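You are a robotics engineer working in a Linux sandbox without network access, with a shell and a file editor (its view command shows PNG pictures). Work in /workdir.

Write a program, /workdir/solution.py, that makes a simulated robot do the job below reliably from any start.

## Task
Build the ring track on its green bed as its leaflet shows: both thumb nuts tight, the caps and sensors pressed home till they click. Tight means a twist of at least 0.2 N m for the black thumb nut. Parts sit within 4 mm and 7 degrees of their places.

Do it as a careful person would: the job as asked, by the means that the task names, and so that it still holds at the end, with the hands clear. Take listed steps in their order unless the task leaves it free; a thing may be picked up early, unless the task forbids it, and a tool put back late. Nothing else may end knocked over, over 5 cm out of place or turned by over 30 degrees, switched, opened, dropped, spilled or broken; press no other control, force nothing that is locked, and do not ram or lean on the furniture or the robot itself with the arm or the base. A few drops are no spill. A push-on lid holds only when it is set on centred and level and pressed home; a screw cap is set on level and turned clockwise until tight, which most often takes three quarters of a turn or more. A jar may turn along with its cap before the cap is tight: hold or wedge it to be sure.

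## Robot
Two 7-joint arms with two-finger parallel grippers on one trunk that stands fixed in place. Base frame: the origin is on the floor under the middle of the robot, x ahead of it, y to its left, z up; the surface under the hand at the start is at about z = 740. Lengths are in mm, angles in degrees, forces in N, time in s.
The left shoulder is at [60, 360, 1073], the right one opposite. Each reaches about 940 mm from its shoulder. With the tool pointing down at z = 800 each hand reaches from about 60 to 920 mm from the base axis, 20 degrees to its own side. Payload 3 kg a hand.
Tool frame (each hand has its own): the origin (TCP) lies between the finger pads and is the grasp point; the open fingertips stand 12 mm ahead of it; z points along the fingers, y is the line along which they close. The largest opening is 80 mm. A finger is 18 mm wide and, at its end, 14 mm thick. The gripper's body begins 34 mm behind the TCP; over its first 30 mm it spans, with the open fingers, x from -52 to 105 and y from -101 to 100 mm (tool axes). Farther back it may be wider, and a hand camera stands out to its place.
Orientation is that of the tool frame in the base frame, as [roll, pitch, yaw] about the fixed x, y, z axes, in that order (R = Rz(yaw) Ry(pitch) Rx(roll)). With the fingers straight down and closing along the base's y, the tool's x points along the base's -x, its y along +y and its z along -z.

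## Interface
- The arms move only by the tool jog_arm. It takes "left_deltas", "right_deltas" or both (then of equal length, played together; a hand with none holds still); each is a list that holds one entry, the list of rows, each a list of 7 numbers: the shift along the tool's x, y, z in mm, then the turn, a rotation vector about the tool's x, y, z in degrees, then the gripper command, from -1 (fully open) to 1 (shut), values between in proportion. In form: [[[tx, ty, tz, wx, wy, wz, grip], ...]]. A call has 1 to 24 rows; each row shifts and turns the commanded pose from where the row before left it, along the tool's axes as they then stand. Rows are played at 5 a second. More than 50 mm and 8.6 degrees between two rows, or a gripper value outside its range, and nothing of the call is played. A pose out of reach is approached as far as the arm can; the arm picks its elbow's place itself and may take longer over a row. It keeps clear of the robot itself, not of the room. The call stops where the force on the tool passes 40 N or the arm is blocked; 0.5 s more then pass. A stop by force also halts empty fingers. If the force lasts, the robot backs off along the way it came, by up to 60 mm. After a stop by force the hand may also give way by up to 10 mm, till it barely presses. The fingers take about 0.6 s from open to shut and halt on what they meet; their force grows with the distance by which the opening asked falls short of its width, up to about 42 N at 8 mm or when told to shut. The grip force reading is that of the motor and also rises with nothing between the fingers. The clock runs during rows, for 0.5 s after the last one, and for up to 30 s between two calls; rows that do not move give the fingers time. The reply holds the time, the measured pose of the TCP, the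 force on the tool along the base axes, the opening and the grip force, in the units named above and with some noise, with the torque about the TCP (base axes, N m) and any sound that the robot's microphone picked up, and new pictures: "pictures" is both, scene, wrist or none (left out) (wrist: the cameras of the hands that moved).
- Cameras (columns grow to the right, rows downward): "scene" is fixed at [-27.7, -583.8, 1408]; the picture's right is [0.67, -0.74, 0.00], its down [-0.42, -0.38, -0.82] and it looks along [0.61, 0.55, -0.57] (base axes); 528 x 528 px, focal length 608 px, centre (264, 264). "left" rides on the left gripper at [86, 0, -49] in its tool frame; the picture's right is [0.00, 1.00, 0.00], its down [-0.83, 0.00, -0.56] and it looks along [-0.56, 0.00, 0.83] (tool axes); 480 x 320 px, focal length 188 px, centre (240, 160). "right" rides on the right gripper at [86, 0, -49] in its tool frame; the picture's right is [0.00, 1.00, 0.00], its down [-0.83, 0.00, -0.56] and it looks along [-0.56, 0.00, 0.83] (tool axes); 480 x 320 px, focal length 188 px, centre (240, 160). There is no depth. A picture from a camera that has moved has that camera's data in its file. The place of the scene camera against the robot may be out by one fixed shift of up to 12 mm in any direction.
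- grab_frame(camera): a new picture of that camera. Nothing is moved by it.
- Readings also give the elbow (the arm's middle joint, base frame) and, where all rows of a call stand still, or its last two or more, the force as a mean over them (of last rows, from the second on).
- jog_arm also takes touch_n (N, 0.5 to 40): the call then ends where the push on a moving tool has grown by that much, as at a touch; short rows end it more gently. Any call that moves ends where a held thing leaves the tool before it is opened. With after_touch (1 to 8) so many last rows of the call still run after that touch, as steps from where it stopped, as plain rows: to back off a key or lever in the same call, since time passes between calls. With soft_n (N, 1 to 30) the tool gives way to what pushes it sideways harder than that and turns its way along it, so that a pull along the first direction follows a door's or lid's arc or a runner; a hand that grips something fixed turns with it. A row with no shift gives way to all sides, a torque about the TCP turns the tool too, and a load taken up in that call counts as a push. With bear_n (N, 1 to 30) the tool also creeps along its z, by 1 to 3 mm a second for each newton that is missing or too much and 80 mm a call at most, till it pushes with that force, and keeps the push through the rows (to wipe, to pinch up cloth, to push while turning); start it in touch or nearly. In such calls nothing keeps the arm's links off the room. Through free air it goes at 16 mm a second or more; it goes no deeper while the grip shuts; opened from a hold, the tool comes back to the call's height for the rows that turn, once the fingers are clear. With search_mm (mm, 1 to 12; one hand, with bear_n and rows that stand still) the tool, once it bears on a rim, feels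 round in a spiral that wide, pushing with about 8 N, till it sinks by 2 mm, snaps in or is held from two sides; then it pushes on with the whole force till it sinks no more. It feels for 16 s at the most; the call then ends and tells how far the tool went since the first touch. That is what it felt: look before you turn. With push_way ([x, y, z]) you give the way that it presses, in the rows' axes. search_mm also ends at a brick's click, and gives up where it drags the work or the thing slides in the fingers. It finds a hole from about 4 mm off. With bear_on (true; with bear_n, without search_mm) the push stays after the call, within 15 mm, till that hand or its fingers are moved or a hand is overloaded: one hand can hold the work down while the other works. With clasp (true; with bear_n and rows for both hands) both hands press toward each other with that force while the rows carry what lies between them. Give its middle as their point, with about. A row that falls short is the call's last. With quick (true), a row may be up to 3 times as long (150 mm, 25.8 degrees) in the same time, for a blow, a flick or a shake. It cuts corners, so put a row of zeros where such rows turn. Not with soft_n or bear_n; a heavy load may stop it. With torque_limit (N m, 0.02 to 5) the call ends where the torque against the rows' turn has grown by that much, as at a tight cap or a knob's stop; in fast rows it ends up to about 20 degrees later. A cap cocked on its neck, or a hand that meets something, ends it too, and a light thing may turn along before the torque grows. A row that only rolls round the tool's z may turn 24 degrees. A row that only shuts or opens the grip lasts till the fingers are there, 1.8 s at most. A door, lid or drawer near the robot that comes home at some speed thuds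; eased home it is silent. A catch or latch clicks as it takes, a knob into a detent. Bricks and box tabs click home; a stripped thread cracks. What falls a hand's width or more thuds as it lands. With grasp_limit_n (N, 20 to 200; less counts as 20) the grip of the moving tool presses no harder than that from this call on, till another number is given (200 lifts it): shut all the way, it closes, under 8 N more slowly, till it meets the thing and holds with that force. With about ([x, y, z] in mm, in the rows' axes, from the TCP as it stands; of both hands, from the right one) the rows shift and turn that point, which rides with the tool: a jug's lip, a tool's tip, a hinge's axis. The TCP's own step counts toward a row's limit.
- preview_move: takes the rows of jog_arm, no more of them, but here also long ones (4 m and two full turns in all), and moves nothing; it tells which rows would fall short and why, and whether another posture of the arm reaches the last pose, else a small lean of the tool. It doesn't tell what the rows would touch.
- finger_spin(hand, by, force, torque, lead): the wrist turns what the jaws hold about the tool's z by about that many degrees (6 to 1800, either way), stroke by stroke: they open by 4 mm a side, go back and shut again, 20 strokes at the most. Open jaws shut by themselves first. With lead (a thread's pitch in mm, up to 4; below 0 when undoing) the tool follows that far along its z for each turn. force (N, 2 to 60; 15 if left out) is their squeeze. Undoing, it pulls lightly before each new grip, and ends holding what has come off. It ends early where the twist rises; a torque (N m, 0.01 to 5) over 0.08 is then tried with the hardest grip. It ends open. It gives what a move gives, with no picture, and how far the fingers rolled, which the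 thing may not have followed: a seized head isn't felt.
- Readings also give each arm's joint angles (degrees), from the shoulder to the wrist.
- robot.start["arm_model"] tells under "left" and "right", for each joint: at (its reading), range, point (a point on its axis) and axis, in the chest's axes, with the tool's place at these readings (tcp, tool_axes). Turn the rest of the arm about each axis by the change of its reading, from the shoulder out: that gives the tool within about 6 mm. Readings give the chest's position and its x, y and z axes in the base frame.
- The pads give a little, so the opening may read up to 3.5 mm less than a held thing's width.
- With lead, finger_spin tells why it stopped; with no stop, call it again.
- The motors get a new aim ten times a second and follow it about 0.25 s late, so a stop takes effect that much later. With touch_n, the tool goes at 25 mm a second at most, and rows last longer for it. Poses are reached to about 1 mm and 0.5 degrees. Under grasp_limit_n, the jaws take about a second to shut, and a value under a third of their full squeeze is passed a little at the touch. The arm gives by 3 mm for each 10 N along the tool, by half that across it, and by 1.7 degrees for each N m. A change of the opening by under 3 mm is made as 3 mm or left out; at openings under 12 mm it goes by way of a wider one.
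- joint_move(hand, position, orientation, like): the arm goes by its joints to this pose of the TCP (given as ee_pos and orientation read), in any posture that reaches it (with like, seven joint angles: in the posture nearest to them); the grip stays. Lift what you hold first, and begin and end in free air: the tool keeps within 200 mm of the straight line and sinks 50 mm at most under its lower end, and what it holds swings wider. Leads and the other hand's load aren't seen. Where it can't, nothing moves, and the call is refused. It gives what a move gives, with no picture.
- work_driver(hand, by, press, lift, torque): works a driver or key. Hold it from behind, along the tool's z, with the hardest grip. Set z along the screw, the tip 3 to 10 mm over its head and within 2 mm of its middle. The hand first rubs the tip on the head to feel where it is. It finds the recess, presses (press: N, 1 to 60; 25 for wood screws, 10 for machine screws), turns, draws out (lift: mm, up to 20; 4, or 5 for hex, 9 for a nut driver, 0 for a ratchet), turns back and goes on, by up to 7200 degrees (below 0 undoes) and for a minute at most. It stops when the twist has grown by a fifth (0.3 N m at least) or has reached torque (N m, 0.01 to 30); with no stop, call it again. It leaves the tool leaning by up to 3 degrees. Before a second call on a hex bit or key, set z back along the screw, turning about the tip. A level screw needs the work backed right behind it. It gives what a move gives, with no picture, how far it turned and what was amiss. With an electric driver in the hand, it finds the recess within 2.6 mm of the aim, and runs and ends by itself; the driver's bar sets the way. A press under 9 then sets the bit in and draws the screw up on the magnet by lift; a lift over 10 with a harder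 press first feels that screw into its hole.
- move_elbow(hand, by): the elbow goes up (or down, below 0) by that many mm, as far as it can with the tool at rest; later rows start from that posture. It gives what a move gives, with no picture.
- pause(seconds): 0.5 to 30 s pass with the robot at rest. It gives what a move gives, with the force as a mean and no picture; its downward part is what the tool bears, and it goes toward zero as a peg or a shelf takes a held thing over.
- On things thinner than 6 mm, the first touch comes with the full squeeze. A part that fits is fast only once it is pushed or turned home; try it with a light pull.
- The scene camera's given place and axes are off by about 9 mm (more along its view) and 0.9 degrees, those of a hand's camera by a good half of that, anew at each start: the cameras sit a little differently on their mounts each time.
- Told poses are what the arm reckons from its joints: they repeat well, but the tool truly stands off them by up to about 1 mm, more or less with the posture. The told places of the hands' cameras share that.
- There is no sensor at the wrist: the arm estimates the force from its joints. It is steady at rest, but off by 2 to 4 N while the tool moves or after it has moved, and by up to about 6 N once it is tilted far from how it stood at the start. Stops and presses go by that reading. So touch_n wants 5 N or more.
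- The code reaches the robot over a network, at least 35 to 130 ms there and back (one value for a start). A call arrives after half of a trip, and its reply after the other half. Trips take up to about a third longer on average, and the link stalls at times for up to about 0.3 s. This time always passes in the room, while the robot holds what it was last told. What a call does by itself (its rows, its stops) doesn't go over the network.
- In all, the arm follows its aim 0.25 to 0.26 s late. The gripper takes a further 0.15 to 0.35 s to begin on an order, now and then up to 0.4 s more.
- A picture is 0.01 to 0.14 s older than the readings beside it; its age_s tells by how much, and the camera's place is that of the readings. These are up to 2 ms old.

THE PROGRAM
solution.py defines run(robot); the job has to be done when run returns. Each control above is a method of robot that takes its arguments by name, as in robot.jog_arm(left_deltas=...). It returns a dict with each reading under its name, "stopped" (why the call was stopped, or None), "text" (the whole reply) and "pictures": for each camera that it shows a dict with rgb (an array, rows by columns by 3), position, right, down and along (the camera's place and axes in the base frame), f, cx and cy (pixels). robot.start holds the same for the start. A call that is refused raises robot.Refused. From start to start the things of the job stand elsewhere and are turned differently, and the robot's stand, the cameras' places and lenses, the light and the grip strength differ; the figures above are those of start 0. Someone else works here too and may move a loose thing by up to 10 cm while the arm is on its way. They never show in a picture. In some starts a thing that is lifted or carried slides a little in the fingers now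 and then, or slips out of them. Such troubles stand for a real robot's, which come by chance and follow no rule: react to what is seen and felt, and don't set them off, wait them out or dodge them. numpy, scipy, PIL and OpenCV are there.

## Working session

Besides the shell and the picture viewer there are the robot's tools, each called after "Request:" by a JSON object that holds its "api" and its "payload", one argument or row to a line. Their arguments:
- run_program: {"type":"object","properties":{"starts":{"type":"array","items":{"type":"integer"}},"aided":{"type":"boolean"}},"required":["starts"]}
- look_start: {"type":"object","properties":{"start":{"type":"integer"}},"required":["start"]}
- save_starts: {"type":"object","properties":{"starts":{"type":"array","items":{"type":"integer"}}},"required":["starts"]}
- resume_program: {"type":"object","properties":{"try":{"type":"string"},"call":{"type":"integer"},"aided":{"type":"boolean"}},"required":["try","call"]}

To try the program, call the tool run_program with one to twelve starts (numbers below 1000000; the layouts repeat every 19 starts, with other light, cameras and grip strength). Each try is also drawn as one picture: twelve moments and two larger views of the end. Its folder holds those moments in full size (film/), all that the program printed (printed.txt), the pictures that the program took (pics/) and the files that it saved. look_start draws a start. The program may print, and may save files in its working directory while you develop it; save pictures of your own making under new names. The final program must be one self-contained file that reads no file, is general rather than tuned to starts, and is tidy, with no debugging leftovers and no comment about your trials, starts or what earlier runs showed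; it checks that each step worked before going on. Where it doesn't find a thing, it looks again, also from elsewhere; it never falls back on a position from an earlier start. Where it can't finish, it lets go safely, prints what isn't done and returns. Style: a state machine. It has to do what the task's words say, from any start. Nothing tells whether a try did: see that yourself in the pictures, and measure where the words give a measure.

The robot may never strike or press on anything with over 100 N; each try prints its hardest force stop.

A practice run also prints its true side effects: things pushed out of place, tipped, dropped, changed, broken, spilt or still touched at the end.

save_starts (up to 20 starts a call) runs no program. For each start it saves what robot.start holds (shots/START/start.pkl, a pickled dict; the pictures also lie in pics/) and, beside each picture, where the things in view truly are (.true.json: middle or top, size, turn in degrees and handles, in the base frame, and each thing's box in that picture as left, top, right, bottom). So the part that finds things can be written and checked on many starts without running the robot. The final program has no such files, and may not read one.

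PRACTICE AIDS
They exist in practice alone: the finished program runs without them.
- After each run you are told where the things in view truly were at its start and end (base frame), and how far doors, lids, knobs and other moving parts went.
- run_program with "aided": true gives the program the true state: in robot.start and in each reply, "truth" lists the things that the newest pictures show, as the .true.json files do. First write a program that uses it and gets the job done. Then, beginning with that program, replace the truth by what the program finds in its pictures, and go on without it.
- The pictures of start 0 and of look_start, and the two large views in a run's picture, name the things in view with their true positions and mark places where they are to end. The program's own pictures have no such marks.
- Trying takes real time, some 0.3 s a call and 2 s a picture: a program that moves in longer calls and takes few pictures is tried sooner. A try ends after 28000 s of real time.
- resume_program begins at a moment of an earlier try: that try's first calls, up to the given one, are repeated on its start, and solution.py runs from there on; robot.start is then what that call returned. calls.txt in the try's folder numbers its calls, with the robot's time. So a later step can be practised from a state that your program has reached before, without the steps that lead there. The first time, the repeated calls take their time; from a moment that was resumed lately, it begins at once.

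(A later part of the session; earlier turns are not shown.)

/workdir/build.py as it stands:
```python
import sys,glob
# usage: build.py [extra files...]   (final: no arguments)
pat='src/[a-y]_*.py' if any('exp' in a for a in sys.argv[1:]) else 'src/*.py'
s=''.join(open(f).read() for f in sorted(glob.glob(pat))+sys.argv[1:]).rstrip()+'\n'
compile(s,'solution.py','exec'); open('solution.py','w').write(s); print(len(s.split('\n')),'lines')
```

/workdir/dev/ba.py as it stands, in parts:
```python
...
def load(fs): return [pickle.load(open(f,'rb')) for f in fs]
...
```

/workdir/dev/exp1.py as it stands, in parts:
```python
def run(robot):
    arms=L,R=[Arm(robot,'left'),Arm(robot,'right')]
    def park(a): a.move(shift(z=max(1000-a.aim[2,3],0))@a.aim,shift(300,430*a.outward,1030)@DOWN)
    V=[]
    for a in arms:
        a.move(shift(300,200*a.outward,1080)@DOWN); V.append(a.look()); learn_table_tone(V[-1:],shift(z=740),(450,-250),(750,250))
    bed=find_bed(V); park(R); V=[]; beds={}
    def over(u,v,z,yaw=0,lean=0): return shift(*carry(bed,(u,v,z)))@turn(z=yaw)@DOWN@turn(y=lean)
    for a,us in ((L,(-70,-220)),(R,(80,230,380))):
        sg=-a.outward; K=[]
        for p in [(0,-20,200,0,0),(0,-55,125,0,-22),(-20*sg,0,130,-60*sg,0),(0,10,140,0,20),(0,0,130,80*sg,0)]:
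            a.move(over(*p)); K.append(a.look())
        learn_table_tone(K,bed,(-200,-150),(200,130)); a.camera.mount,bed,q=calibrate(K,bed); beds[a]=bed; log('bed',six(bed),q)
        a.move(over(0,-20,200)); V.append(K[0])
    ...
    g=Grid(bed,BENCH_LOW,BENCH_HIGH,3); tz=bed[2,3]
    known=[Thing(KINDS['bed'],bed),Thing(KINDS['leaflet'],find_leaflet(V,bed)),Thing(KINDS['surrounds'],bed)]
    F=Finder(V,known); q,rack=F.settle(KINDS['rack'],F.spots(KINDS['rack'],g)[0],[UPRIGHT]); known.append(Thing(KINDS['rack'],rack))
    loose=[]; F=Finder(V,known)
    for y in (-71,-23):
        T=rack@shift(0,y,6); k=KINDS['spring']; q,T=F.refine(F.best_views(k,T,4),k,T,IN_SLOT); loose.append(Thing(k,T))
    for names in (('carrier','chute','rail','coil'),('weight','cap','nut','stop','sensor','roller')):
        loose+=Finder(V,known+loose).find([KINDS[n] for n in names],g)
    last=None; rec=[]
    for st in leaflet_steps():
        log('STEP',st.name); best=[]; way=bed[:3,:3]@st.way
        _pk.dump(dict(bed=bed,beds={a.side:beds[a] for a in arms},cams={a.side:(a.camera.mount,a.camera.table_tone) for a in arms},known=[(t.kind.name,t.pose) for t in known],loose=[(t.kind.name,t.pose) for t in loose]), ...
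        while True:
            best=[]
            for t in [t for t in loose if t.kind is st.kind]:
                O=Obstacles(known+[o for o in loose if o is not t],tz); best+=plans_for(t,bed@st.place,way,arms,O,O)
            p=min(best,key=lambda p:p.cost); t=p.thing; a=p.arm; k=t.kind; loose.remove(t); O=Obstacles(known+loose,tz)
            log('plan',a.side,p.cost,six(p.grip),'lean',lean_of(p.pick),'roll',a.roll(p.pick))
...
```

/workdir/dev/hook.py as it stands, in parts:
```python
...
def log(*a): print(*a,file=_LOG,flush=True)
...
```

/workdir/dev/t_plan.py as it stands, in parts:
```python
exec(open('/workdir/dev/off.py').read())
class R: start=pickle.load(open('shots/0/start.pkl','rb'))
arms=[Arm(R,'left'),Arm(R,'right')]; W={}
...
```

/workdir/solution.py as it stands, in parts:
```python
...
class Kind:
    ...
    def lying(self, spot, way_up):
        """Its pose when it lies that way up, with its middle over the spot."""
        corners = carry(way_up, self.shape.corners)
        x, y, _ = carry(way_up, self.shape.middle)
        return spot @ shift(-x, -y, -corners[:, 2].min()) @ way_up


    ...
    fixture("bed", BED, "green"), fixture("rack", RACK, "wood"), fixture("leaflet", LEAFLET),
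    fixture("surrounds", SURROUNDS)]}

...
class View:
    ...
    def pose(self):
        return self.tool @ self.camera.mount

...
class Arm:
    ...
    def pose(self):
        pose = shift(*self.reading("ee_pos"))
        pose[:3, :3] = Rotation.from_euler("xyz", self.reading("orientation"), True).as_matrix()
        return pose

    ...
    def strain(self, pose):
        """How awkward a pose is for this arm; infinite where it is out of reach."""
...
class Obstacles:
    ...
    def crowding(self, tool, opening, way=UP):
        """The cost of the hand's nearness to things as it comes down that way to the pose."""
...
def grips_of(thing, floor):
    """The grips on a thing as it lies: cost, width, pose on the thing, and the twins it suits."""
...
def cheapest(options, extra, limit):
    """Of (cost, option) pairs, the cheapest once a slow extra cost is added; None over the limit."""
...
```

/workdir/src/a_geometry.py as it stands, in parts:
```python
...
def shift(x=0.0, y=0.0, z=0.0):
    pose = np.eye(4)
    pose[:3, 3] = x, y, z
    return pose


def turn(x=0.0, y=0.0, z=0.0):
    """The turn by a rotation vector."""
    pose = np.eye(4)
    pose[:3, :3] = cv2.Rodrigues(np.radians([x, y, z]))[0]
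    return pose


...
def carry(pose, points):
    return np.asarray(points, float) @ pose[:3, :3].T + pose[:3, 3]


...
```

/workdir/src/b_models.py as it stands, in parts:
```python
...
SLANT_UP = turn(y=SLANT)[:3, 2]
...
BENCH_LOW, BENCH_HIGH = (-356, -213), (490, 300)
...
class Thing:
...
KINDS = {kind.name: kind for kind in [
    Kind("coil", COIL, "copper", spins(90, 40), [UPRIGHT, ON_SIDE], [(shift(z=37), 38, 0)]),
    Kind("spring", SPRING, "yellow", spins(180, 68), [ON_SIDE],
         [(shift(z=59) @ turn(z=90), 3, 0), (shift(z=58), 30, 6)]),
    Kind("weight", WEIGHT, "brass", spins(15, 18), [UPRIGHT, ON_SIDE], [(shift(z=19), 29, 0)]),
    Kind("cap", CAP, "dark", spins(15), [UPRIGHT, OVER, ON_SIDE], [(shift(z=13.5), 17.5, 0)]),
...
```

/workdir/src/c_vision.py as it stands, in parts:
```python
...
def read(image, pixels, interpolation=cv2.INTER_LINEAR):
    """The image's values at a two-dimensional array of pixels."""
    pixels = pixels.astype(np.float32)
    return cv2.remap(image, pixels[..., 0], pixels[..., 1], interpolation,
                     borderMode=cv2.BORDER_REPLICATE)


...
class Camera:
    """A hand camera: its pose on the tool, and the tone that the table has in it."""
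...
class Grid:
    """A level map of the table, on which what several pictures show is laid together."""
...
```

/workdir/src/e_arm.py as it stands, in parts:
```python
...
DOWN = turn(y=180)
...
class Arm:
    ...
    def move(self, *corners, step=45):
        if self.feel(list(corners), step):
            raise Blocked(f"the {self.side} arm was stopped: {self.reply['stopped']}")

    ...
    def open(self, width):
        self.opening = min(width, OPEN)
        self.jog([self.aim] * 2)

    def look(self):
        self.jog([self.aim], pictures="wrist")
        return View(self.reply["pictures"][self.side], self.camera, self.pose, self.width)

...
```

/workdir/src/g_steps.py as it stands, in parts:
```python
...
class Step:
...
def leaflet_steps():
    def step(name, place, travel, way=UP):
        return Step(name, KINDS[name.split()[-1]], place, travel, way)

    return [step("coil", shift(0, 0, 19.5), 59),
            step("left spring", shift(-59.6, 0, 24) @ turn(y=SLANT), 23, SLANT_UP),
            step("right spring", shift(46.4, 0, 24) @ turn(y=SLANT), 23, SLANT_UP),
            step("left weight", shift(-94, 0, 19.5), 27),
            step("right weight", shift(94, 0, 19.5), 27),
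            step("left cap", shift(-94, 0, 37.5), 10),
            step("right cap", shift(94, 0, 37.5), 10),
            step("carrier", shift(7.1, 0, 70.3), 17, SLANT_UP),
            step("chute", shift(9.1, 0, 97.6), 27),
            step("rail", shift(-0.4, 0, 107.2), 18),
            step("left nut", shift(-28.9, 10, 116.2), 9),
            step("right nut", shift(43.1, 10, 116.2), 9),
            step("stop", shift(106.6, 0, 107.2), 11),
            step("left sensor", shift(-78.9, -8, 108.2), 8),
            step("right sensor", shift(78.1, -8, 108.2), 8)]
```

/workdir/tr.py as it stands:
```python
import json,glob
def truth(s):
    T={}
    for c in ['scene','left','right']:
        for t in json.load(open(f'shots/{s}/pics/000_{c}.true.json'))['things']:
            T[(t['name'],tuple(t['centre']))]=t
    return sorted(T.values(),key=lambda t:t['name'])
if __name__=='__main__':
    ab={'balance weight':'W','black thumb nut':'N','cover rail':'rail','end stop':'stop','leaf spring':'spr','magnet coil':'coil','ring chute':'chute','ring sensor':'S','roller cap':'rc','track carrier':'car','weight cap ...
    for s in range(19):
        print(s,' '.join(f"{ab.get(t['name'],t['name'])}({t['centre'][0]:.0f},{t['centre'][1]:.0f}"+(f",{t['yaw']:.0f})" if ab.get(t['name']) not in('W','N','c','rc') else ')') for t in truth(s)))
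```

Request:
{"api": "run_program", "payload": {
  "starts": [97],
  "aided": true
}}

```text
start 97: the program crashed; ended at 505 s after 275 calls; force stops 0; side effects: none; picture: runs/010_start97/film.png
truly, at the start (base frame, mm): leaf spring middle [424.0, -36.0, 780.0], turned -90.0 degrees; leaf spring middle [472.0, -40.0, 780.0], turned -90.0 degrees; magnet coil middle [591.0, 55.0, 760.0], turned 154.0 degrees; balance weight middle [468.0, -103.0, 749.0], turned -162.0 degrees; balance weight middle [351.0, -117.0, 749.0], turned -76.0 degrees; track carrier middle [588.0, 296.0, 768.0], turned -61.0 degrees; ring chute middle [370.0, 118.0, 750.0], turned -123.0 degrees; cover rail middle [414.0, 350.0, 744.0], turned -157.0 degrees; end stop middle [573.0, -127.0, 747.0], turned -47.0 degrees; weight cap middle [552.0, -210.0, 746.0], turned -27.0 degrees; weight cap middle [417.0, -118.0, 746.0], turned 87.0 degrees; black thumb nut middle [701.0, -196.0, 749.0], turned 11.0 degrees; black thumb nut middle [429.0, -182.0, 749.0], turned -172.0 degrees; ring sensor middle [301.0, -168.0, 748.0], turned 49.0 degrees; ring sensor middle [375.0, -216.0, 748.0], turned 27.0 degrees; ring track leaflet middle [756.0, 140.0, 873.0], turned -90.0 degrees
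truly, at the end (base frame, mm): balance weight middle [494.0, 46.0, 769.0], turned -159.0 degrees; balance weight middle [494.0, 234.0, 769.0], turned -125.0 degrees; track carrier middle [494.0, 132.0, 843.0], turned -90.0 degrees; ring chute middle [494.0, 130.0, 854.0], turned -90.0 degrees; cover rail middle [494.0, 140.0, 858.0], turned -90.0 degrees; end stop middle [573.0, -127.0, 747.0], turned -47.0 degrees; weight cap middle [494.0, 46.0, 786.0], turned 38.0 degrees; black thumb nut middle [429.0, -182.0, 749.0], turned -172.0 degrees; ring sensor middle [301.0, -168.0, 748.0], turned 49.0 degrees; ring sensor middle [375.0, -216.0, 748.0], turned 27.0 degrees; ring track leaflet middle [756.0, 140.0, 873.0], turned -90.0 degrees; thrust washer middle [359.0, -414.0, 744.0], turned -90.0 degrees; wire clamp middle [359.0, -337.0, 748.0], turned -90.0 degrees; star nut middle [429.0, -332.0, 749.0], turned -90.0 degrees; bending roller middle [359.0, -277.0, 747.0], turned -90.0 degrees; bending arm middle [502.0, -414.0, 757.0], turned 0.0 degrees
Traceback (most recent call last):
  File "solution.py", line 1198, in run
    try: _run(_Spy(robot))
         ~~~~^^^^^^^^^^^^^
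  File "solution.py", line 1132, in run
    p=min(best,key=lambda p:p.cost); t=p.thing; a=p.arm; k=t.kind; loose.remove(t); O=Obstacles(known+loose,tz)
ValueError: min() iterable argument is empty
```

```bash
cd /workdir && ./lg start97 'STEP right spring' | grep -v -E '^(held|width|plan)'
```

```text
/workdir/runs/010_start97
STEP right spring
relook 0.56 [ 0.3 -0.1 -0.   0.2 -2.   1.9]
inhand [ 1.1 -0.2  0.2  0.2  1.6 -0. ] 0.88
inhand [ 1.2 -0.1  0.2  0.2  1.6  0. ] 0.91
   #108 jog r t187 [494.2  78.  841. ] F [-3.9 -1.5  1.4] w 3.2 touch_n=6 stopped in row 7 (right hand): TOUCH
short 18.333470182973333 [ 0.   1.2 18.3  0.5  0.1  0.3]
   #109 jog r t196 [493.8  82.3 822.6] F [-0.4 -3.8  0. ] w 3.2 bear_n=12 search_mm=3 the right tool went since the first touch: [-1.3, 0.3, 0.2] stopped in row 6 (right hand): it sank and bears again, or is held from two sides
short -0.5588461525887707 [ 0.1  0.4 -0.6 -0.7  0.4 -0.4]
   #110 jog r t198 [494.   83.  822.6] F [-2.3 -7.4 10.8] w 3.2 bear_n=12
short -0.7041877134160351 [ 0.7  0.4 -0.7 -0.5  0.5 -0.4]
placed 0.7 [46.4 -0.4 23.2 -0.1 12.2  0.2]
STEP left weight
relook 0.75 [-0.9 -0.8 -0.1 -0.  -0.  -1.9]
inhand [-0.7 -0.1  0.9 -0.2 -0.1  0.1] 0.99
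inhand [-0.5 -0.1  0.8 -0.1 -0.1  0. ] 0.96
   #131 jog l t235 [494.1 234.9 804.8] F [0.4 2.  0.2] w 28.8 touch_n=6 stopped in row 5 (left hand): TOUCH
short 25.197488771459007 [ 0.1 -0.2 25.2 -0.2  0.2 -0.1]
   #132 jog l t243 [493.5 235.8 779. ] F [ 1.6 -1.  -0.2] w 28.2 bear_n=12 search_mm=3 the left tool went since the first touch: [-0.7, 0.9, -0.2] stopped in row 6 (left hand): it sank and bears again, or is held from two sides
short -0.6025112285409477 [ 1.   0.4 -0.6 -0.2  0.1  0.1]
   #133 jog l t246 [493.5 235.8 779. ] F [-1.  -0.3 12.2] w 28.2 bear_n=12
short -0.6025112285409477 [ 1.   0.4 -0.6 -0.1  0.1  0.1]
placed 0.85 [-93.8  -0.1  19.4   0.7  -0.9  -0.1]
STEP right weight
relook 0.79 [ 0.6  0.3 -0.3  0.  -0.  -1.5]
inhand [-0.3 -0.   0.4  0.1 -0.3 -0. ] 0.97
inhand [-0.3 -0.1  0.4  0.1 -0.  -0. ] 0.93
   #154 jog r t279 [493.9  45.6 806.1] F [ 0.4 -0.2  0.6] w 28.2 touch_n=6 stopped in row 5 (right hand): TOUCH
short 26.205412077403366 [ 0.2  0.1 26.2  0.1  0.1 -0.2]
   #155 jog r t298 [493.9  44.8 779.4] F [-0.4  0.7  2.3] w 28.2 bear_n=12 search_mm=3 the right tool went since the first touch: [-0.2, -0.7, -0.1] stopped in row 6 (right hand): it sank and bears again, or is held from two sides
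short -0.49458792259667916 [ 1.1  0.3 -0.5  0.4  0.1  1. ]
   #156 jog r t300 [494.2  45.1 779.4] F [-2.2 -1.  10.9] w 28.2 bear_n=12
short -0.49458792259667916 [ 0.8  0.6 -0.5  0.4  0.1  1. ]
placed 0.88 [95.1  0.8 19.3 -0.3 -0.5  0.2]
STEP left cap
relook 0.73 [-0.3 -0.8 -0.   0.  -0.  -0.3]
inhand [ 0.1 -0.1  0.7  0.   0.1 -0. ] 0.77
inhand [ 0.2 -0.1  0.6  0.  -0.1 -0. ] 0.75
   #177 jog l t336 [493.5 233.9 802. ] F [-0.4  0.4 -1.1] w 16.9 touch_n=6 stopped in row 5 (left hand): TOUCH
short 8.335596932337808 [-0.3 -0.5  8.3  0.2  0.   0.2]
   #178 jog l t343 [493.2 234.6 795.1] F [0.7 0.2 0.5] w 16.9 bear_n=12 search_mm=3 the left tool went since the first touch: [-0.3, 0.2, -0.9] heard: snap stopped in row 6 (left hand): it sank and bears again, or is held from two sides
short 1.4355969323378304 [-0.9 -0.1  1.4  0.5 -0.4  0.1]
   #179 jog l t345 [493.4 234.4 794.5] F [-5.9  1.6 30. ] w 16.8 bear_n=30
short 0.8355969323378076 [-0.5 -0.1  0.8  0.5 -0.7  0.2]
placed 0.7 [-93.9  -0.2  39.   -0.   -0.4  -0. ]
STEP right cap
relook 0.64 [ 0.  -0.7 -0.   0.   0.  -0. ]
inhand [-0.8 -0.1 -0.2  0.1 -0.6 -0. ] 0.84
inhand [-0.5 -0.1 -0.4 -0.  -0.2 -0. ] 0.75
   #200 jog r t379 [493.4  45.7 794.2] F [-1.  -1.   2.5] w 16.7 touch_n=6 stopped in row 8 (right hand): TOUCH
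short 2.4876978324346055 [ 0.2 -0.2  2.5 -0.  -0.2  0. ]
   #201 jog r t382 [493.4  45.7 792. ] F [-9.6 -8.7 29.5] w 16.7 bear_n=30 heard: snap
short 0.28769783243456004 [ 0.1 -0.1  0.3  0.4  0.2  0. ]
placed 0.73 [94.6 -0.2 39.   0.4  0.3 -0. ]
STEP carrier
relook 0.84 [ 0.   0.4 -0.3  0.   0.   0. ]
inhand [ 0.2 -0.2  0.2  0.1 -0.3 -0.1] 0.8
inhand [ 0.3 -0.1  0.2  0.2 -0.3 -0. ] 0.83
   #222 jog l t417 [494.2 154.8 843.1] F [ 0.2 -1.2 -1.1] w 41.8 touch_n=6 stopped in row 11 (left hand): TOUCH
short 5.187270155905669 [ 1.1  0.2  5.1 -0.   0.  -0.2]
   #223 jog l t419 [494.2 154.4 842.6] F [-1.6 -3.6  8.8] w 41.8 bear_n=12
short 4.781360117202952 [ 1.2  0.2  4.4 -0.   0.5 -0.1]
placed 0.81 [ 6.1  0.7 75.5  1.1 -1.1  0.1]
STEP chute
relook 0.92 [-0.1 -0.4 -0.2  0.   0.2  0.3]
inhand [-0.  -0.3  0.3 -0.3  0.1 -0.1] 0.68
inhand [-0.  -0.2  0.4 -0.1  0.2 -0.1] 0.66
   #244 jog r t452 [493.1 112.1 884.8] F [ 0.5 -1.1  0.1] w 43.7 touch_n=6 stopped in row 2 (right hand): TOUCH
short 32.239545061430704 [-0.5 -0.3 32.2 -0.  -0.3 -0. ]
   #245 jog r t456 [492.6 110.8 857.8] F [-0.1 -0.4  0.5] w 43.7 bear_n=12 search_mm=3 the right tool went since the first touch: [-1.0, -1.6, -26.8] stopped in row 6 (right hand): it sank and bears again, or is held from two sides
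short 5.239545061430704 [ 0.8 -0.8  5.2 -0.3 -0.3 -0. ]
   #246 jog r t458 [493.  111.2 857.8] F [-3.1 -3.2 11.4] w 43.7 bear_n=12
short 5.239545061430704 [ 0.4 -0.4  5.2 -0.1 -0.2  0.1]
placed 0.78 [ 10.1   0.1 102.9   0.1   0.    0.1]
STEP rail
relook 0.96 [-0.6 -0.1 -0.4 -0.   0.  -0. ]
inhand [ 0.3 -0.1 -0.4  0.1 -0.2  0.2] 0.91
inhand [ 0.3 -0.2 -0.4 -0.3 -0.2  0.2] 0.9
   #268 jog l t497 [493.9 139.4 866.6] F [ 0.5 -2.5  1.8] w 39.3 touch_n=6 stopped in row 11 (left hand): TOUCH
short 5.771595432677827 [ 0.8 -0.   5.8  0.3 -0.1  0.1]
   #269 jog l t499 [494.  139.4 866.5] F [-0.9  0.1 11.7] w 39.3 bear_n=12
short 5.671595432677805 [ 0.8  0.1  5.7  0.4 -0.1  0.1]
placed 0.94 [  0.3   0.1 112.4  -0.   -0.3   0.1]
STEP left nut
Traceback (most recent call last):
  File "solution.py", line 1198, in run
    try: _run(_Spy(robot))
         ~~~~^^^^^^^^^^^^^
  File "solution.py", line 1132, in run
    p=min(best,key=lambda p:p.cost); t=p.thing; a=p.arm; k=t.kind; loose.remove(t); O=Obstacles(known+loose,tz)
ValueError: min() iterable argument is empty
```

```bash
cd /workdir && python - <<'EOF'
s=open('src/g_steps.py').read()
a=s.index('            step("left cap"')
s=s[:a]+'''            step("left cap", shift(-94, 0, 39), 9),
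            step("right cap", shift(94, 0, 39), 9),
            step("carrier", shift(7.3, 0, 75.4), 16, SLANT_UP),
            step("chute", shift(9.5, 0, 102.8), 28),
            step("rail", shift(0, 0, 112.6), 18),
            step("left nut", shift(-28.5, 10, 121.6), 10),
            step("right nut", shift(43.5, 10, 121.6), 10),
            step("stop", shift(107, 0, 112.6), 11),
            step("left sensor", shift(-78.5, -8, 113.6), 8),
            step("right sensor", shift(78.5, -8, 113.6), 8)]


'''
s=s.replace("0, 24)","0, 23.4)")
open('src/g_steps.py','w').write(s)
s=open('dev/exp1.py').read()
a=s.index("    V=[]\n    for a in arms:"); b=s.index("    last=None")
over="    def over(u,v,z,yaw=0,lean=0): return shift(*carry(bed,(u,v,z)))@turn(z=yaw)@DOWN@turn(y=lean)\n"
body=s[a:b].replace(over,'')
s=s[:a]+over+"    steps=leaflet_steps(); last=None\n    if robot.start['t']<1:\n"+''.join('    '+l+'\n' for l in body.rstrip('\n').split('\n'))+'''    else:
        f=open('/workdir/resume.txt').read().strip(); S=_pk.load(open(f,'rb')); bed=S['bed']; beds={a:S['beds'][a.side] for a in arms}
        for a in arms: a.camera=Camera(*S['cams'][a.side]); park(a)
        known,loose=([Thing(KINDS[k],T) for k,T in S[n]] for n in('known','loose')); g=Grid(bed,BENCH_LOW,BENCH_HIGH,3); tz=bed[2,3]
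        while steps[0].name not in f: steps.pop(0)
'''+s[b:]
open('dev/exp1.py','w').write(s)
EOF
python build.py dev/exp1.py dev/hook.py; echo "/workdir/runs/010_start97/state_left nut.pkl" > resume.txt; tail -2 runs/010_start97/calls.txt; python -c "
import cv2; im=cv2.imread('runs/010_start97/film.png'); print(im.shape); h=im.shape[0]; cv2.imwrite('v/a.png',im[int(h*.5):])"
```

```text
1208 lines
274 504.6 s jog_arm
275 505.4 s jog_arm
(1000, 1280, 3)
```

View /workdir/v/a.png

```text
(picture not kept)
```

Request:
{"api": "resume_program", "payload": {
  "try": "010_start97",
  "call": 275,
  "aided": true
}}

```text
start 97: the program crashed; ended at 505 s after 0 calls; force stops 0; side effects: none; picture: runs/011_start97/film.png
truly, at the start (base frame, mm): leaf spring middle [424.0, -36.0, 780.0], turned -90.0 degrees; leaf spring middle [472.0, -40.0, 780.0], turned -90.0 degrees; magnet coil middle [591.0, 55.0, 760.0], turned 154.0 degrees; balance weight middle [468.0, -103.0, 749.0], turned -162.0 degrees; balance weight middle [351.0, -117.0, 749.0], turned -76.0 degrees; track carrier middle [588.0, 296.0, 768.0], turned -61.0 degrees; ring chute middle [370.0, 118.0, 750.0], turned -123.0 degrees; cover rail middle [414.0, 350.0, 744.0], turned -157.0 degrees; end stop middle [573.0, -127.0, 747.0], turned -47.0 degrees; weight cap middle [552.0, -210.0, 746.0], turned -27.0 degrees; weight cap middle [417.0, -118.0, 746.0], turned 87.0 degrees; black thumb nut middle [701.0, -196.0, 749.0], turned 11.0 degrees; black thumb nut middle [429.0, -182.0, 749.0], turned -172.0 degrees; ring sensor middle [301.0, -168.0, 748.0], turned 49.0 degrees; ring sensor middle [375.0, -216.0, 748.0], turned 27.0 degrees; ring track leaflet middle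 [756.0, 140.0, 873.0], turned -90.0 degrees
truly, at the end (base frame, mm): balance weight middle [494.0, 46.0, 769.0], turned -159.0 degrees; balance weight middle [494.0, 234.0, 769.0], turned -125.0 degrees; track carrier middle [494.0, 132.0, 843.0], turned -90.0 degrees; ring chute middle [494.0, 130.0, 854.0], turned -90.0 degrees; cover rail middle [494.0, 140.0, 858.0], turned -90.0 degrees; end stop middle [573.0, -127.0, 747.0], turned -47.0 degrees; weight cap middle [494.0, 46.0, 786.0], turned 38.0 degrees; black thumb nut middle [429.0, -182.0, 749.0], turned -172.0 degrees; ring sensor middle [301.0, -168.0, 748.0], turned 49.0 degrees; ring sensor middle [375.0, -216.0, 748.0], turned 27.0 degrees; ring track leaflet middle [756.0, 140.0, 873.0], turned -90.0 degrees; thrust washer middle [359.0, -414.0, 744.0], turned -90.0 degrees; wire clamp middle [359.0, -337.0, 748.0], turned -90.0 degrees; star nut middle [429.0, -332.0, 749.0], turned -90.0 degrees; bending roller middle [359.0, -277.0, 747.0], turned -90.0 degrees; bending arm middle [502.0, -414.0, 757.0], turned 0.0 degrees
Traceback (most recent call last):
  File "solution.py", line 1205, in run
    try: _run(_Spy(robot))
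         ~~~~^^^^^^^^^^^^^
  File "solution.py", line 1100, in run
    arms=L,R=[Arm(robot,'left'),Arm(robot,'right')]
                                ~~~^^^^^^^^^^^^^^^
  File "solution.py", line 810, in __init__
    model, picture = robot.start["arm_model"][side], robot.start["pictures"][side]
                                                     ~~~~~~~~~~~~~~~~~~~~~~~^^^^^^
KeyError: 'right'
```

```bash
cd /workdir && ls runs | tail -2; ./lg 'start97*' | grep -v -E '^(held|width)'
```

```text
010_start97
011_start97
/workdir/runs/011_start97
```

```bash
cd /workdir && python - <<'EOF'
s=open('dev/hook.py').read()
s=s.replace("def run(robot):\n    try:","def run(robot):\n    for c in('left','right'):\n        if c not in robot.start['pictures']: robot.start['pictures'][c]=robot.grab_frame(camera=c)['pictures'][c]\n    try:")
open('dev/hook.py','w').write(s)
EOF
python build.py dev/exp1.py dev/hook.py
```

```text
1210 lines
```

Request:
{"api": "resume_program", "payload": {
  "try": "010_start97",
  "call": 275,
  "aided": true
}}

```text
start 97: the program crashed; ended at 511 s after 3 calls; force stops 0; side effects: none; picture: runs/012_start97/film.png
truly, at the start (base frame, mm): leaf spring middle [424.0, -36.0, 780.0], turned -90.0 degrees; leaf spring middle [472.0, -40.0, 780.0], turned -90.0 degrees; magnet coil middle [591.0, 55.0, 760.0], turned 154.0 degrees; balance weight middle [468.0, -103.0, 749.0], turned -162.0 degrees; balance weight middle [351.0, -117.0, 749.0], turned -76.0 degrees; track carrier middle [588.0, 296.0, 768.0], turned -61.0 degrees; ring chute middle [370.0, 118.0, 750.0], turned -123.0 degrees; cover rail middle [414.0, 350.0, 744.0], turned -157.0 degrees; end stop middle [573.0, -127.0, 747.0], turned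 -47.0 degrees; weight cap middle [552.0, -210.0, 746.0], turned -27.0 degrees; weight cap middle [417.0, -118.0, 746.0], turned 87.0 degrees; black thumb nut middle [701.0, -196.0, 749.0], turned 11.0 degrees; black thumb nut middle [429.0, -182.0, 749.0], turned -172.0 degrees; ring sensor middle [301.0, -168.0, 748.0], turned 49.0 degrees; ring sensor middle [375.0, -216.0, 748.0], turned 27.0 degrees; ring track leaflet middle [756.0, 140.0, 873.0], turned -90.0 degrees
truly, at the end (base frame, mm): leaf spring middle [494.0, 87.0, 797.0], turned -90.0 degrees; balance weight middle [494.0, 46.0, 769.0], turned -159.0 degrees; balance weight middle [494.0, 234.0, 769.0], turned -125.0 degrees; track carrier middle [494.0, 132.0, 843.0], turned -90.0 degrees; ring chute middle [494.0, 130.0, 854.0], turned -90.0 degrees; cover rail middle [494.0, 140.0, 858.0], turned -90.0 degrees; end stop middle [573.0, -127.0, 747.0], turned -47.0 degrees; weight cap middle [494.0, 46.0, 786.0], turned 38.0 degrees; black thumb nut middle [429.0, -182.0, 749.0], turned -172.0 degrees; ring sensor middle [301.0, -168.0, 748.0], turned 49.0 degrees; ring sensor middle [375.0, -216.0, 748.0], turned 27.0 degrees; thrust washer middle [359.0, -414.0, 744.0], turned -90.0 degrees; wire clamp middle [359.0, -337.0, 748.0], turned -90.0 degrees; star nut middle [429.0, -332.0, 749.0], turned -90.0 degrees; bending roller middle [359.0, -277.0, 747.0], turned -90.0 degrees; bending arm middle [502.0, -414.0, 757.0], turned 0.0 degrees
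Traceback (most recent call last):
  File "solution.py", line 1207, in run
    try: _run(_Spy(robot))
         ~~~~^^^^^^^^^^^^^
  File "solution.py", line 1139, in run
    p=min(best,key=lambda p:p.cost); t=p.thing; a=p.arm; k=t.kind; loose.remove(t); O=Obstacles(known+loose,tz)
ValueError: min() iterable argument is empty
```

```bash
cd /workdir && ./lg 'start97*' | grep -v -E '^(held|width)'
```

```text
/workdir/runs/012_start97
STEP coil
Traceback (most recent call last):
  File "solution.py", line 1207, in run
    try: _run(_Spy(robot))
         ~~~~^^^^^^^^^^^^^
  File "solution.py", line 1139, in run
    p=min(best,key=lambda p:p.cost); t=p.thing; a=p.arm; k=t.kind; loose.remove(t); O=Obstacles(known+loose,tz)
ValueError: min() iterable argument is empty
```

```bash
cd /workdir && sed -i 's/    for st in leaflet_steps():/    for st in steps:/' dev/exp1.py && python build.py dev/exp1.py dev/hook.py
```

```text
1210 lines
```

Request:
{"api": "resume_program", "payload": {
  "try": "010_start97",
  "call": 275,
  "aided": true
}}

```text
start 97: the program crashed; ended at 1040 s after 109 calls; force stops 0; side effects: none; picture: runs/013_start97/film.png
truly, at the start (base frame, mm): leaf spring middle [424.0, -36.0, 780.0], turned -90.0 degrees; leaf spring middle [472.0, -40.0, 780.0], turned -90.0 degrees; magnet coil middle [591.0, 55.0, 760.0], turned 154.0 degrees; balance weight middle [468.0, -103.0, 749.0], turned -162.0 degrees; balance weight middle [351.0, -117.0, 749.0], turned -76.0 degrees; track carrier middle [588.0, 296.0, 768.0], turned -61.0 degrees; ring chute middle [370.0, 118.0, 750.0], turned -123.0 degrees; cover rail middle [414.0, 350.0, 744.0], turned -157.0 degrees; end stop middle [573.0, -127.0, 747.0], turned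 -47.0 degrees; weight cap middle [552.0, -210.0, 746.0], turned -27.0 degrees; weight cap middle [417.0, -118.0, 746.0], turned 87.0 degrees; black thumb nut middle [701.0, -196.0, 749.0], turned 11.0 degrees; black thumb nut middle [429.0, -182.0, 749.0], turned -172.0 degrees; ring sensor middle [301.0, -168.0, 748.0], turned 49.0 degrees; ring sensor middle [375.0, -216.0, 748.0], turned 27.0 degrees; ring track leaflet middle [756.0, 140.0, 873.0], turned -90.0 degrees
truly, at the end (base frame, mm): leaf spring middle [494.0, 87.0, 797.0], turned -90.0 degrees; leaf spring middle [494.0, 193.0, 797.0], turned -90.0 degrees; magnet coil middle [494.0, 140.0, 780.0], turned 89.0 degrees; balance weight middle [494.0, 46.0, 769.0], turned -159.0 degrees; track carrier middle [495.0, 132.0, 843.0], turned -90.0 degrees; ring chute middle [494.0, 129.0, 854.0], turned -90.0 degrees; cover rail middle [494.0, 138.0, 858.0], turned -90.0 degrees; end stop middle [493.0, 32.0, 860.0], turned -90.0 degrees; weight cap middle [494.0, 46.0, 786.0], turned 38.0 degrees; black thumb nut middle [505.0, 168.0, 871.0], turned 48.0 degrees; black thumb nut middle [505.0, 96.0, 871.0], turned -117.0 degrees; ring sensor middle [487.0, 217.0, 871.0], turned 105.0 degrees; ring sensor middle [375.0, -216.0, 748.0], turned 27.0 degrees; bending roller middle [359.0, -277.0, 747.0], turned -90.0 degrees; roller cap middle [429.0, -267.0, 746.0], turned -90.0 degrees; wire clamp middle [359.0, -337.0, 748.0], turned -90.0 degrees
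Traceback (most recent call last):
  File "solution.py", line 1207, in run
    try: _run(_Spy(robot))
         ~~~~^^^^^^^^^^^^^
  File "solution.py", line 1151, in run
    a.opening=p.opening; a.move(shift(z=35)@p.pick); a.feel([p.pick],4,touch_n=10); a.open(0); log('width',a.width)
                                                     ~~~~~~^^^^^^^^^^^^^^^^^^^^^^^
  File "solution.py", line 890, in feel
    if self.jog(poses[first:first + 24], **options):
       ~~~~~~~~^^^^^^^^^^^^^^^^^^^^^^^^^^^^^^^^^^^^
  File "solution.py", line 877, in jog
    self.reply = self.robot.jog_arm(pictures=pictures, **options,
                 ~~~~~~~~~~~~~~~~~~^^^^^^^^^^^^^^^^^^^^^^^^^^^^^^
  File "solution.py", line 1191, in g
    _CALLS[0]+=1; r=f(**k); side=k.get('hand') or ('left' if 'left_deltas' in k else 'right')
                    ~^^^^^
Refused: row 1 steps farther than a row can; nothing moved
```

```bash
cd /workdir && ./lg 'start97*' | grep -v -E '^(held|width)'
```

```text
/workdir/runs/013_start97
STEP left nut
plan right 2.13955391291076 [  0.  -0.  15.   0. 180.   0.] lean [ 0.  0. -0.] roll -44.25952863383185
relook 0.76 [ 0.5 -0.6 -0.1 -0.  -0.   0.2]
inhand [-0.3 -0.1 -0.3  0.   1.   0. ] 0.71
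inhand [-0.5 -0.2 -0.  -0.2 -0.1  0. ] 0.75
   #16 jog r t535 [504.  168.4 886.1] F [ 0.2 -1.1  2.9] w 24.2 touch_n=6 stopped in row 6 (right hand): TOUCH
short 8.44100758375805 [ 0.9 -0.9  8.4  0.2 -0.1  0.1]
   #17 jog r t542 [504.3 170.9 886.7] F [-2.2 -3.7  1.9] w 24.2 bear_n=12 search_mm=3 the right tool went since the first touch: [0.7, 2.4, 0.5] stopped in row 6 (right hand): it sank and bears again, or is held from two sides
short 9.041007583758073 [ 2.3  1.1  9.   0.3  0.2 -0.5]
   #18 jog r t545 [505.2 171.  886.5] F [-2.7 -6.5 10.2] w 24.2 bear_n=12
short 8.841007583758028 [ 3.2  0.7  8.8  0.2  0.1 -0.5]
   #19 jog r t546 [505.  171.  886.5] F [-1.2 -4.7  4.6] w 24.2 bear_n=4
   #20 fin r t612 [503.6 167.6 884.9] F [-0.1 -2.2  1.7] w 38.4 by=1080 force=20 torque=0.3 lead=1.25 fingers rolled: 1000.0 strokes: 7
short 7.241007583758005
   #21 fin r t677 [504.3 167.8 882.4] F [-0.2 -1.6  1. ] w 38.4 by=1080 force=20 torque=0.3 lead=1.25 fingers rolled: 900.0 strokes: 6
short 4.741007583758005
   #22 fin r t722 [504.8 167.4 882.3] F [-1.4 -2.2  1. ] w 38.1 by=1080 force=20 torque=0.3 lead=1.25 fingers rolled: 241.0 strokes: 5 stopped: the twist at the wrist rose to the torque asked for
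short 4.6410075837579825
placed 0.76 [-27.6   9.8 121.5  -0.2   0.2   0. ]
STEP right nut
plan right 2.452358686770342 [   0.    0.   15. -180.   -0.   -0.] lean [ 0.  0. -0.] roll -55.01633077529941
relook 0.73 [ 0.8 -1.3 -0.1 -0.  -0.   0.7]
inhand [ 0.5 -0.2  0.4 -0.2 -0.7 -0. ] 0.85
inhand [ 0.5 -0.3  0.3  0.  -0.8  0. ] 0.72
   #42 jog r t753 [504.8  97.  884.2] F [ 1.5 -3.6  3.6] w 25.0 touch_n=6 stopped in row 7 (right hand): TOUCH
short 6.260046227593875 [-0.6  1.   6.3  0.7  0.1  0. ]
   #43 jog r t759 [507.7 100.  884.6] F [-1.4 -3.   1.3] w 25.0 bear_n=12 search_mm=3 the right tool went since the first touch: [2.7, 2.6, 0.5] stopped in row 6 (right hand): it sank and bears again, or is held from two sides
short 6.660046227593853 [-4.5 -0.4  6.7 -0.2 -0.1 -0.5]
   #44 jog r t762 [508.2  99.9 884.9] F [-3.  -5.9 11.7] w 25.0 bear_n=12
short 6.960046227593807 [-4.9 -0.1  7.  -0.3 -0.2 -0.5]
   #45 jog r t764 [508.1  99.9 884.9] F [-2.  -3.5  3.9] w 25.0 bear_n=4
   #46 fin r t830 [504.3  96.5 882.5] F [-1.4 -1.2  0.9] w 39.4 by=1080 force=20 torque=0.3 lead=1.25 fingers rolled: 1010.0 strokes: 7
short 4.56004622759383
   #47 fin r t895 [504.   95.2 880.2] F [-1.3 -1.3  2.1] w 40.3 by=1080 force=20 torque=0.3 lead=1.25 fingers rolled: 900.0 strokes: 6
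short 2.2600462275938753
   #48 fin r t936 [503.7  96.  879.1] F [-0.7 -1.5  2.5] w 39.8 by=1080 force=20 torque=0.3 lead=1.25 fingers rolled: 256.0 strokes: 4 stopped: the twist at the wrist rose to the torque asked for
short 1.1600462275938526
placed 0.83 [ 44.6   9.8 121.4   0.1   0.2   0. ]
STEP stop
plan left 3.7065000180231973 [  0.   -0.    0.3  -0.   -0.  180. ] lean [-0. -0.  0.] roll 41.61092697087662
relook 0.69 [-0.4  0.2 -0.2 -0.   0.  -0.4]
inhand [ 0.5 -0.1  1.4  0.1  0.5 -0.1] 0.65
inhand [ 0.3 -0.1  1.5  0.   0.3 -0.1] 0.86
   #69 jog l t969 [494.1  32.7 880.1] F [-1.2  1.3  2.5] w 41.4 touch_n=6 stopped in row 5 (left hand): TOUCH
short 11.968599652828743 [  0.1  -0.3 -12.   -0.1   0.1   0.1]
   #70 jog l t975 [494.3  30.8 867. ] F [-0.6  2.2  4.8] w 41.4 bear_n=12 search_mm=3 the left tool went since the first touch: [-0.2, -1.8, -12.9] stopped in row 6 (left hand): it sank and bears again, or is held from two sides
short -1.1314003471712795 [ 2.  -0.5  1.1 -0.  -1.1  0.3]
   #71 jog l t977 [494.1  29.3 864.8] F [-2.1  2.  12.1] w 41.4 bear_n=12
short -3.331400347171325 [ 3.5 -0.3  3.3 -0.  -1.1  0.4]
placed 0.68 [107.6  -0.3 113.1   0.1  -0.4  -0.4]
STEP left sensor
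plan left 11.36593758619876 [   8.8   -0.    24.  -155.9   -0.    90. ] lean [ 22.8 -19.5   0. ] roll -10.921898710521162
relook 0.76 [ 0.  -0.3 -0.7  0.6  0.  -0. ]
inhand [-0.5 -0.1 -0.  -0.   0.7  0. ] 0.63
inhand [-0.5 -0.1 -0.2  0.   0.3  0. ] 0.73
   #92 jog l t1012 [483.7 226.7 878.6] F [ 2.2 -0.9  3.3] w 14.5 touch_n=6 stopped in row 8 (left hand): TOUCH
short 0.9801921435227996 [-0.5  0.1  1.  -0.  -0.1  0.1]
   #93 jog l t1014 [483.9 230.6 874.5] F [ 1.4  7.2 29.5] w 14.5 bear_n=30 heard: snap
short -3.119807856477223 [ 2.8 -1.3 -3.  -0.2  0.9  0.5]
placed 0.52 [-77.2  -7.6 114.   -0.2  -0.    0. ]
STEP right sensor
plan right 15.332221766443427 [ -8.8   0.   24.    0.  120.   -0. ] lean [ 14.  -26.5   0. ] roll 139.78542817223115
   #102 jog r t1035 [ 368.1 -219.7 1028.3] F [-0.8 -0.5  1.1] w 39.8 right hand out of reach, approached as far as the arm can: row 9 (row 9: the arm would meet the robot's body; short by 37.0 mm and 0.0 degrees)
   #104 jog r t1036 [ 368.  -219.7 1028.3] F [-0.8 -0.7  1. ] w 39.8 right hand out of reach, approached as far as the arm can: row 1 (row 1: the arm would meet the robot's body; short by 38.0 mm and 0.0 degrees)
relook 0.67 [ 0.  -1.5  0.8 -0.5  0.  -0. ]
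   #106 jog r t1039 [ 368.  -219.7 1028.3] F [-0.9 -0.6  1. ] w 29.8 right hand out of reach, approached as far as the arm can: row 1 (row 1: the arm would meet the robot's body; short by 39.0 mm and 0.0 degrees)
   #107 jog r t1040 [ 368.  -219.7 1028.3] F [-0.7 -0.6  1. ] w 29.8 touch_n=10 right hand out of reach, approached as far as the arm can: row 1 (row 1: the arm would meet the robot's body; short by 3.0 mm and 0.0 degrees)
Traceback (most recent call last):
  File "solution.py", line 1207, in run
    try: _run(_Spy(robot))
         ~~~~^^^^^^^^^^^^^
  File "solution.py", line 1151, in run
    a.opening=p.opening; a.move(shift(z=35)@p.pick); a.feel([p.pick],4,touch_n=10); a.open(0); log('width',a.width)
                                                     ~~~~~~^^^^^^^^^^^^^^^^^^^^^^^
  File "solution.py", line 890, in feel
    if self.jog(poses[first:first + 24], **options):
       ~~~~~~~~^^^^^^^^^^^^^^^^^^^^^^^^^^^^^^^^^^^^
  File "solution.py", line 877, in jog
    self.reply = self.robot.jog_arm(pictures=pictures, **options,
                 ~~~~~~~~~~~~~~~~~~^^^^^^^^^^^^^^^^^^^^^^^^^^^^^^
  File "solution.py", line 1191, in g
    _CALLS[0]+=1; r=f(**k); side=k.get('hand') or ('left' if 'left_deltas' in k else 'right')
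                    ~^^^^^
Refused: row 1 steps farther than a row can; nothing moved
```

```bash
cd /workdir
grep -B3 -A2 '#102' runs/013_start97/log.txt | cut -c1-250; cat > dev/t_pick.py <<'EOF'
exec(open('/workdir/dev/off.py').read())
class R: start=pickle.load(open('shots/0/start.pkl','rb'))
arms=[Arm(R,'left'),Arm(R,'right')]
bed=shift(594,40,740)@turn(z=-90)
known=[Thing(KINDS['bed'],bed),Thing(KINDS['leaflet'],bed@shift(0,166,0)),Thing(KINDS['surrounds'],bed),Thing(KINDS['rack'],bed@shift(178,0,0))]
def pickcost(t,O):
    best=math.inf
    for cost,w,grip,twins in grips_of(t,740):
        r=cheapest([(cost+min(a.strain(T) for a in arms),T) for tw in twins for T in [t.pose@tw@grip]],lambda T:O.crowding(T,round(w+7)),best)
        if r: best=r[0]
    return best
for name,n,yaws in (('nut',10,[0]),('sensor',13,[0,45,90])):
  O=Obstacles(known+[Thing(s.kind,bed@s.place) for s in leaflet_steps()[:n]],740); k=KINDS[name]
  for v in (135,120,105,90,75,60,-60,-75):
    print(name,f'{v:4d}',' | '.join(' '.join(f'{min(pickcost(Thing(k,k.lying(bed@shift(u,v)@turn(z=yaw),k.ways_up[0])),O),99):2.0f}'.replace('99',' X') for u in range(-150,150,30)) for yaw in yaws),flush=True)
EOF
time python dev/t_pick.py
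```

```text
plan right 15.332221766443427 [ -8.8   0.   24.    0.  120.   -0. ] lean [ 14.  -26.5   0. ] roll 139.78542817223115
   #100 jog l t1027 [ 300.8  430.6 1030.7] F [ 3.4 -0.6 -0.4] w 69.8
   #101 jog r t1033 [ 351.8 -270.7 1029.6] F [-2.3 -1.8  1.3] w 39.8
   #102 jog r t1035 [ 368.1 -219.7 1028.3] F [-0.8 -0.5  1.1] w 39.8 right hand out of reach, approached as far as the arm can: row 9 (row 9: the arm would meet the robot's body; short by 37.0 mm and 0.0 degrees)
   #103 jog r t1036 [ 368.  -219.7 1028.3] F [-0.8 -0.7  1. ] w 39.8
   view 33
nut  135  1  1  1  2  2  3  3  3  2  2
nut  120  0  0  X  X  X  X  X  X  X  1
nut  105  0  0  2  X  X  X  X  X  X  2
nut   90  0  0  1  X  X  X  X  X  X  1
nut   75  0  1  2  X  X  X  X  X  4  3
nut   60  0  2  X  X  X  X  X  X  X  X
nut  -60  0  2  8  8  8  8  8  8  8  8
nut  -75  0  1  2  2  2  2  2  2  2  3
sensor  135  X  X  X  X  X  X  X  X  X  X |  X  X  X  X  X  X  X  X  X  X |  1  8  X  X  X  X  X  X  X  X
sensor  120  X  X  X  X  X  X  X  X  X  X |  X  X  X  X  X  X  X  X  X  X |  0  7 10 11 11 12  X 13 12 11
sensor  105  X  X  X  X  X  X  X  X  X  X |  X  X  X  X  X  X  X  X  X  X |  0  4  X  X  X  X  X  X  X  X
sensor   90  X  X  X  X  X  X  X  X  X  X |  X  X  X  X  X  X  X  X  X  3 |  0  8  X  X  X  X  X  X  X  X
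sensor   75  1  6  X  X  X  X  X  X  X  7 |  X  X  X  X  X  X  X  X  6  3 |  0  8  X  X  X  X  X  X  X  X
sensor   60  1  7  X  X  X  X  X  X  X  7 |  X  X  X  X  X  X  X  X  6 10 |  0  8  X  X  X  X  X  X  X  X
sensor  -60  1  7  X  X  X  X  X  X  X  6 |  1  X  X  X  X  X  X  X  X  X |  1  3  X  X  X  X  X  X  X  X
sensor  -75  1  5  X  X  X  X  X  X  X  5 |  0  2  3  X  X  X  X  X  X  X |  0  2  3  3  3  2  3  3  3  3
real	0m29.624s
user	0m29.480s
sys	0m0.035s
```

```bash
cd /workdir && cat > dev/exp2.py <<'EOF'
def run(robot):
    arms=L,R=[Arm(robot,'left'),Arm(robot,'right')]
    S=_pk.load(open('/workdir/runs/010_start97/state_coil.pkl','rb'))
    for a in arms: a.camera=Camera(*S['cams'][a.side])
    L.move(shift(430,140,930)@DOWN)
    R.move(shift(430,-150,1010)@turn(z=90)@DOWN@turn(y=-50)); R.look()
    L.move(shift(430,140,930)@turn(z=-90)@DOWN); R.look()
    L.move(shift(430,140,930)@turn(z=-180)@DOWN); L.open(30); R.look()
    L.move(shift(430,140,930)@turn(z=80)@DOWN); R.look()
EOF
python build.py dev/exp2.py dev/hook.py
```

```text
1142 lines
```

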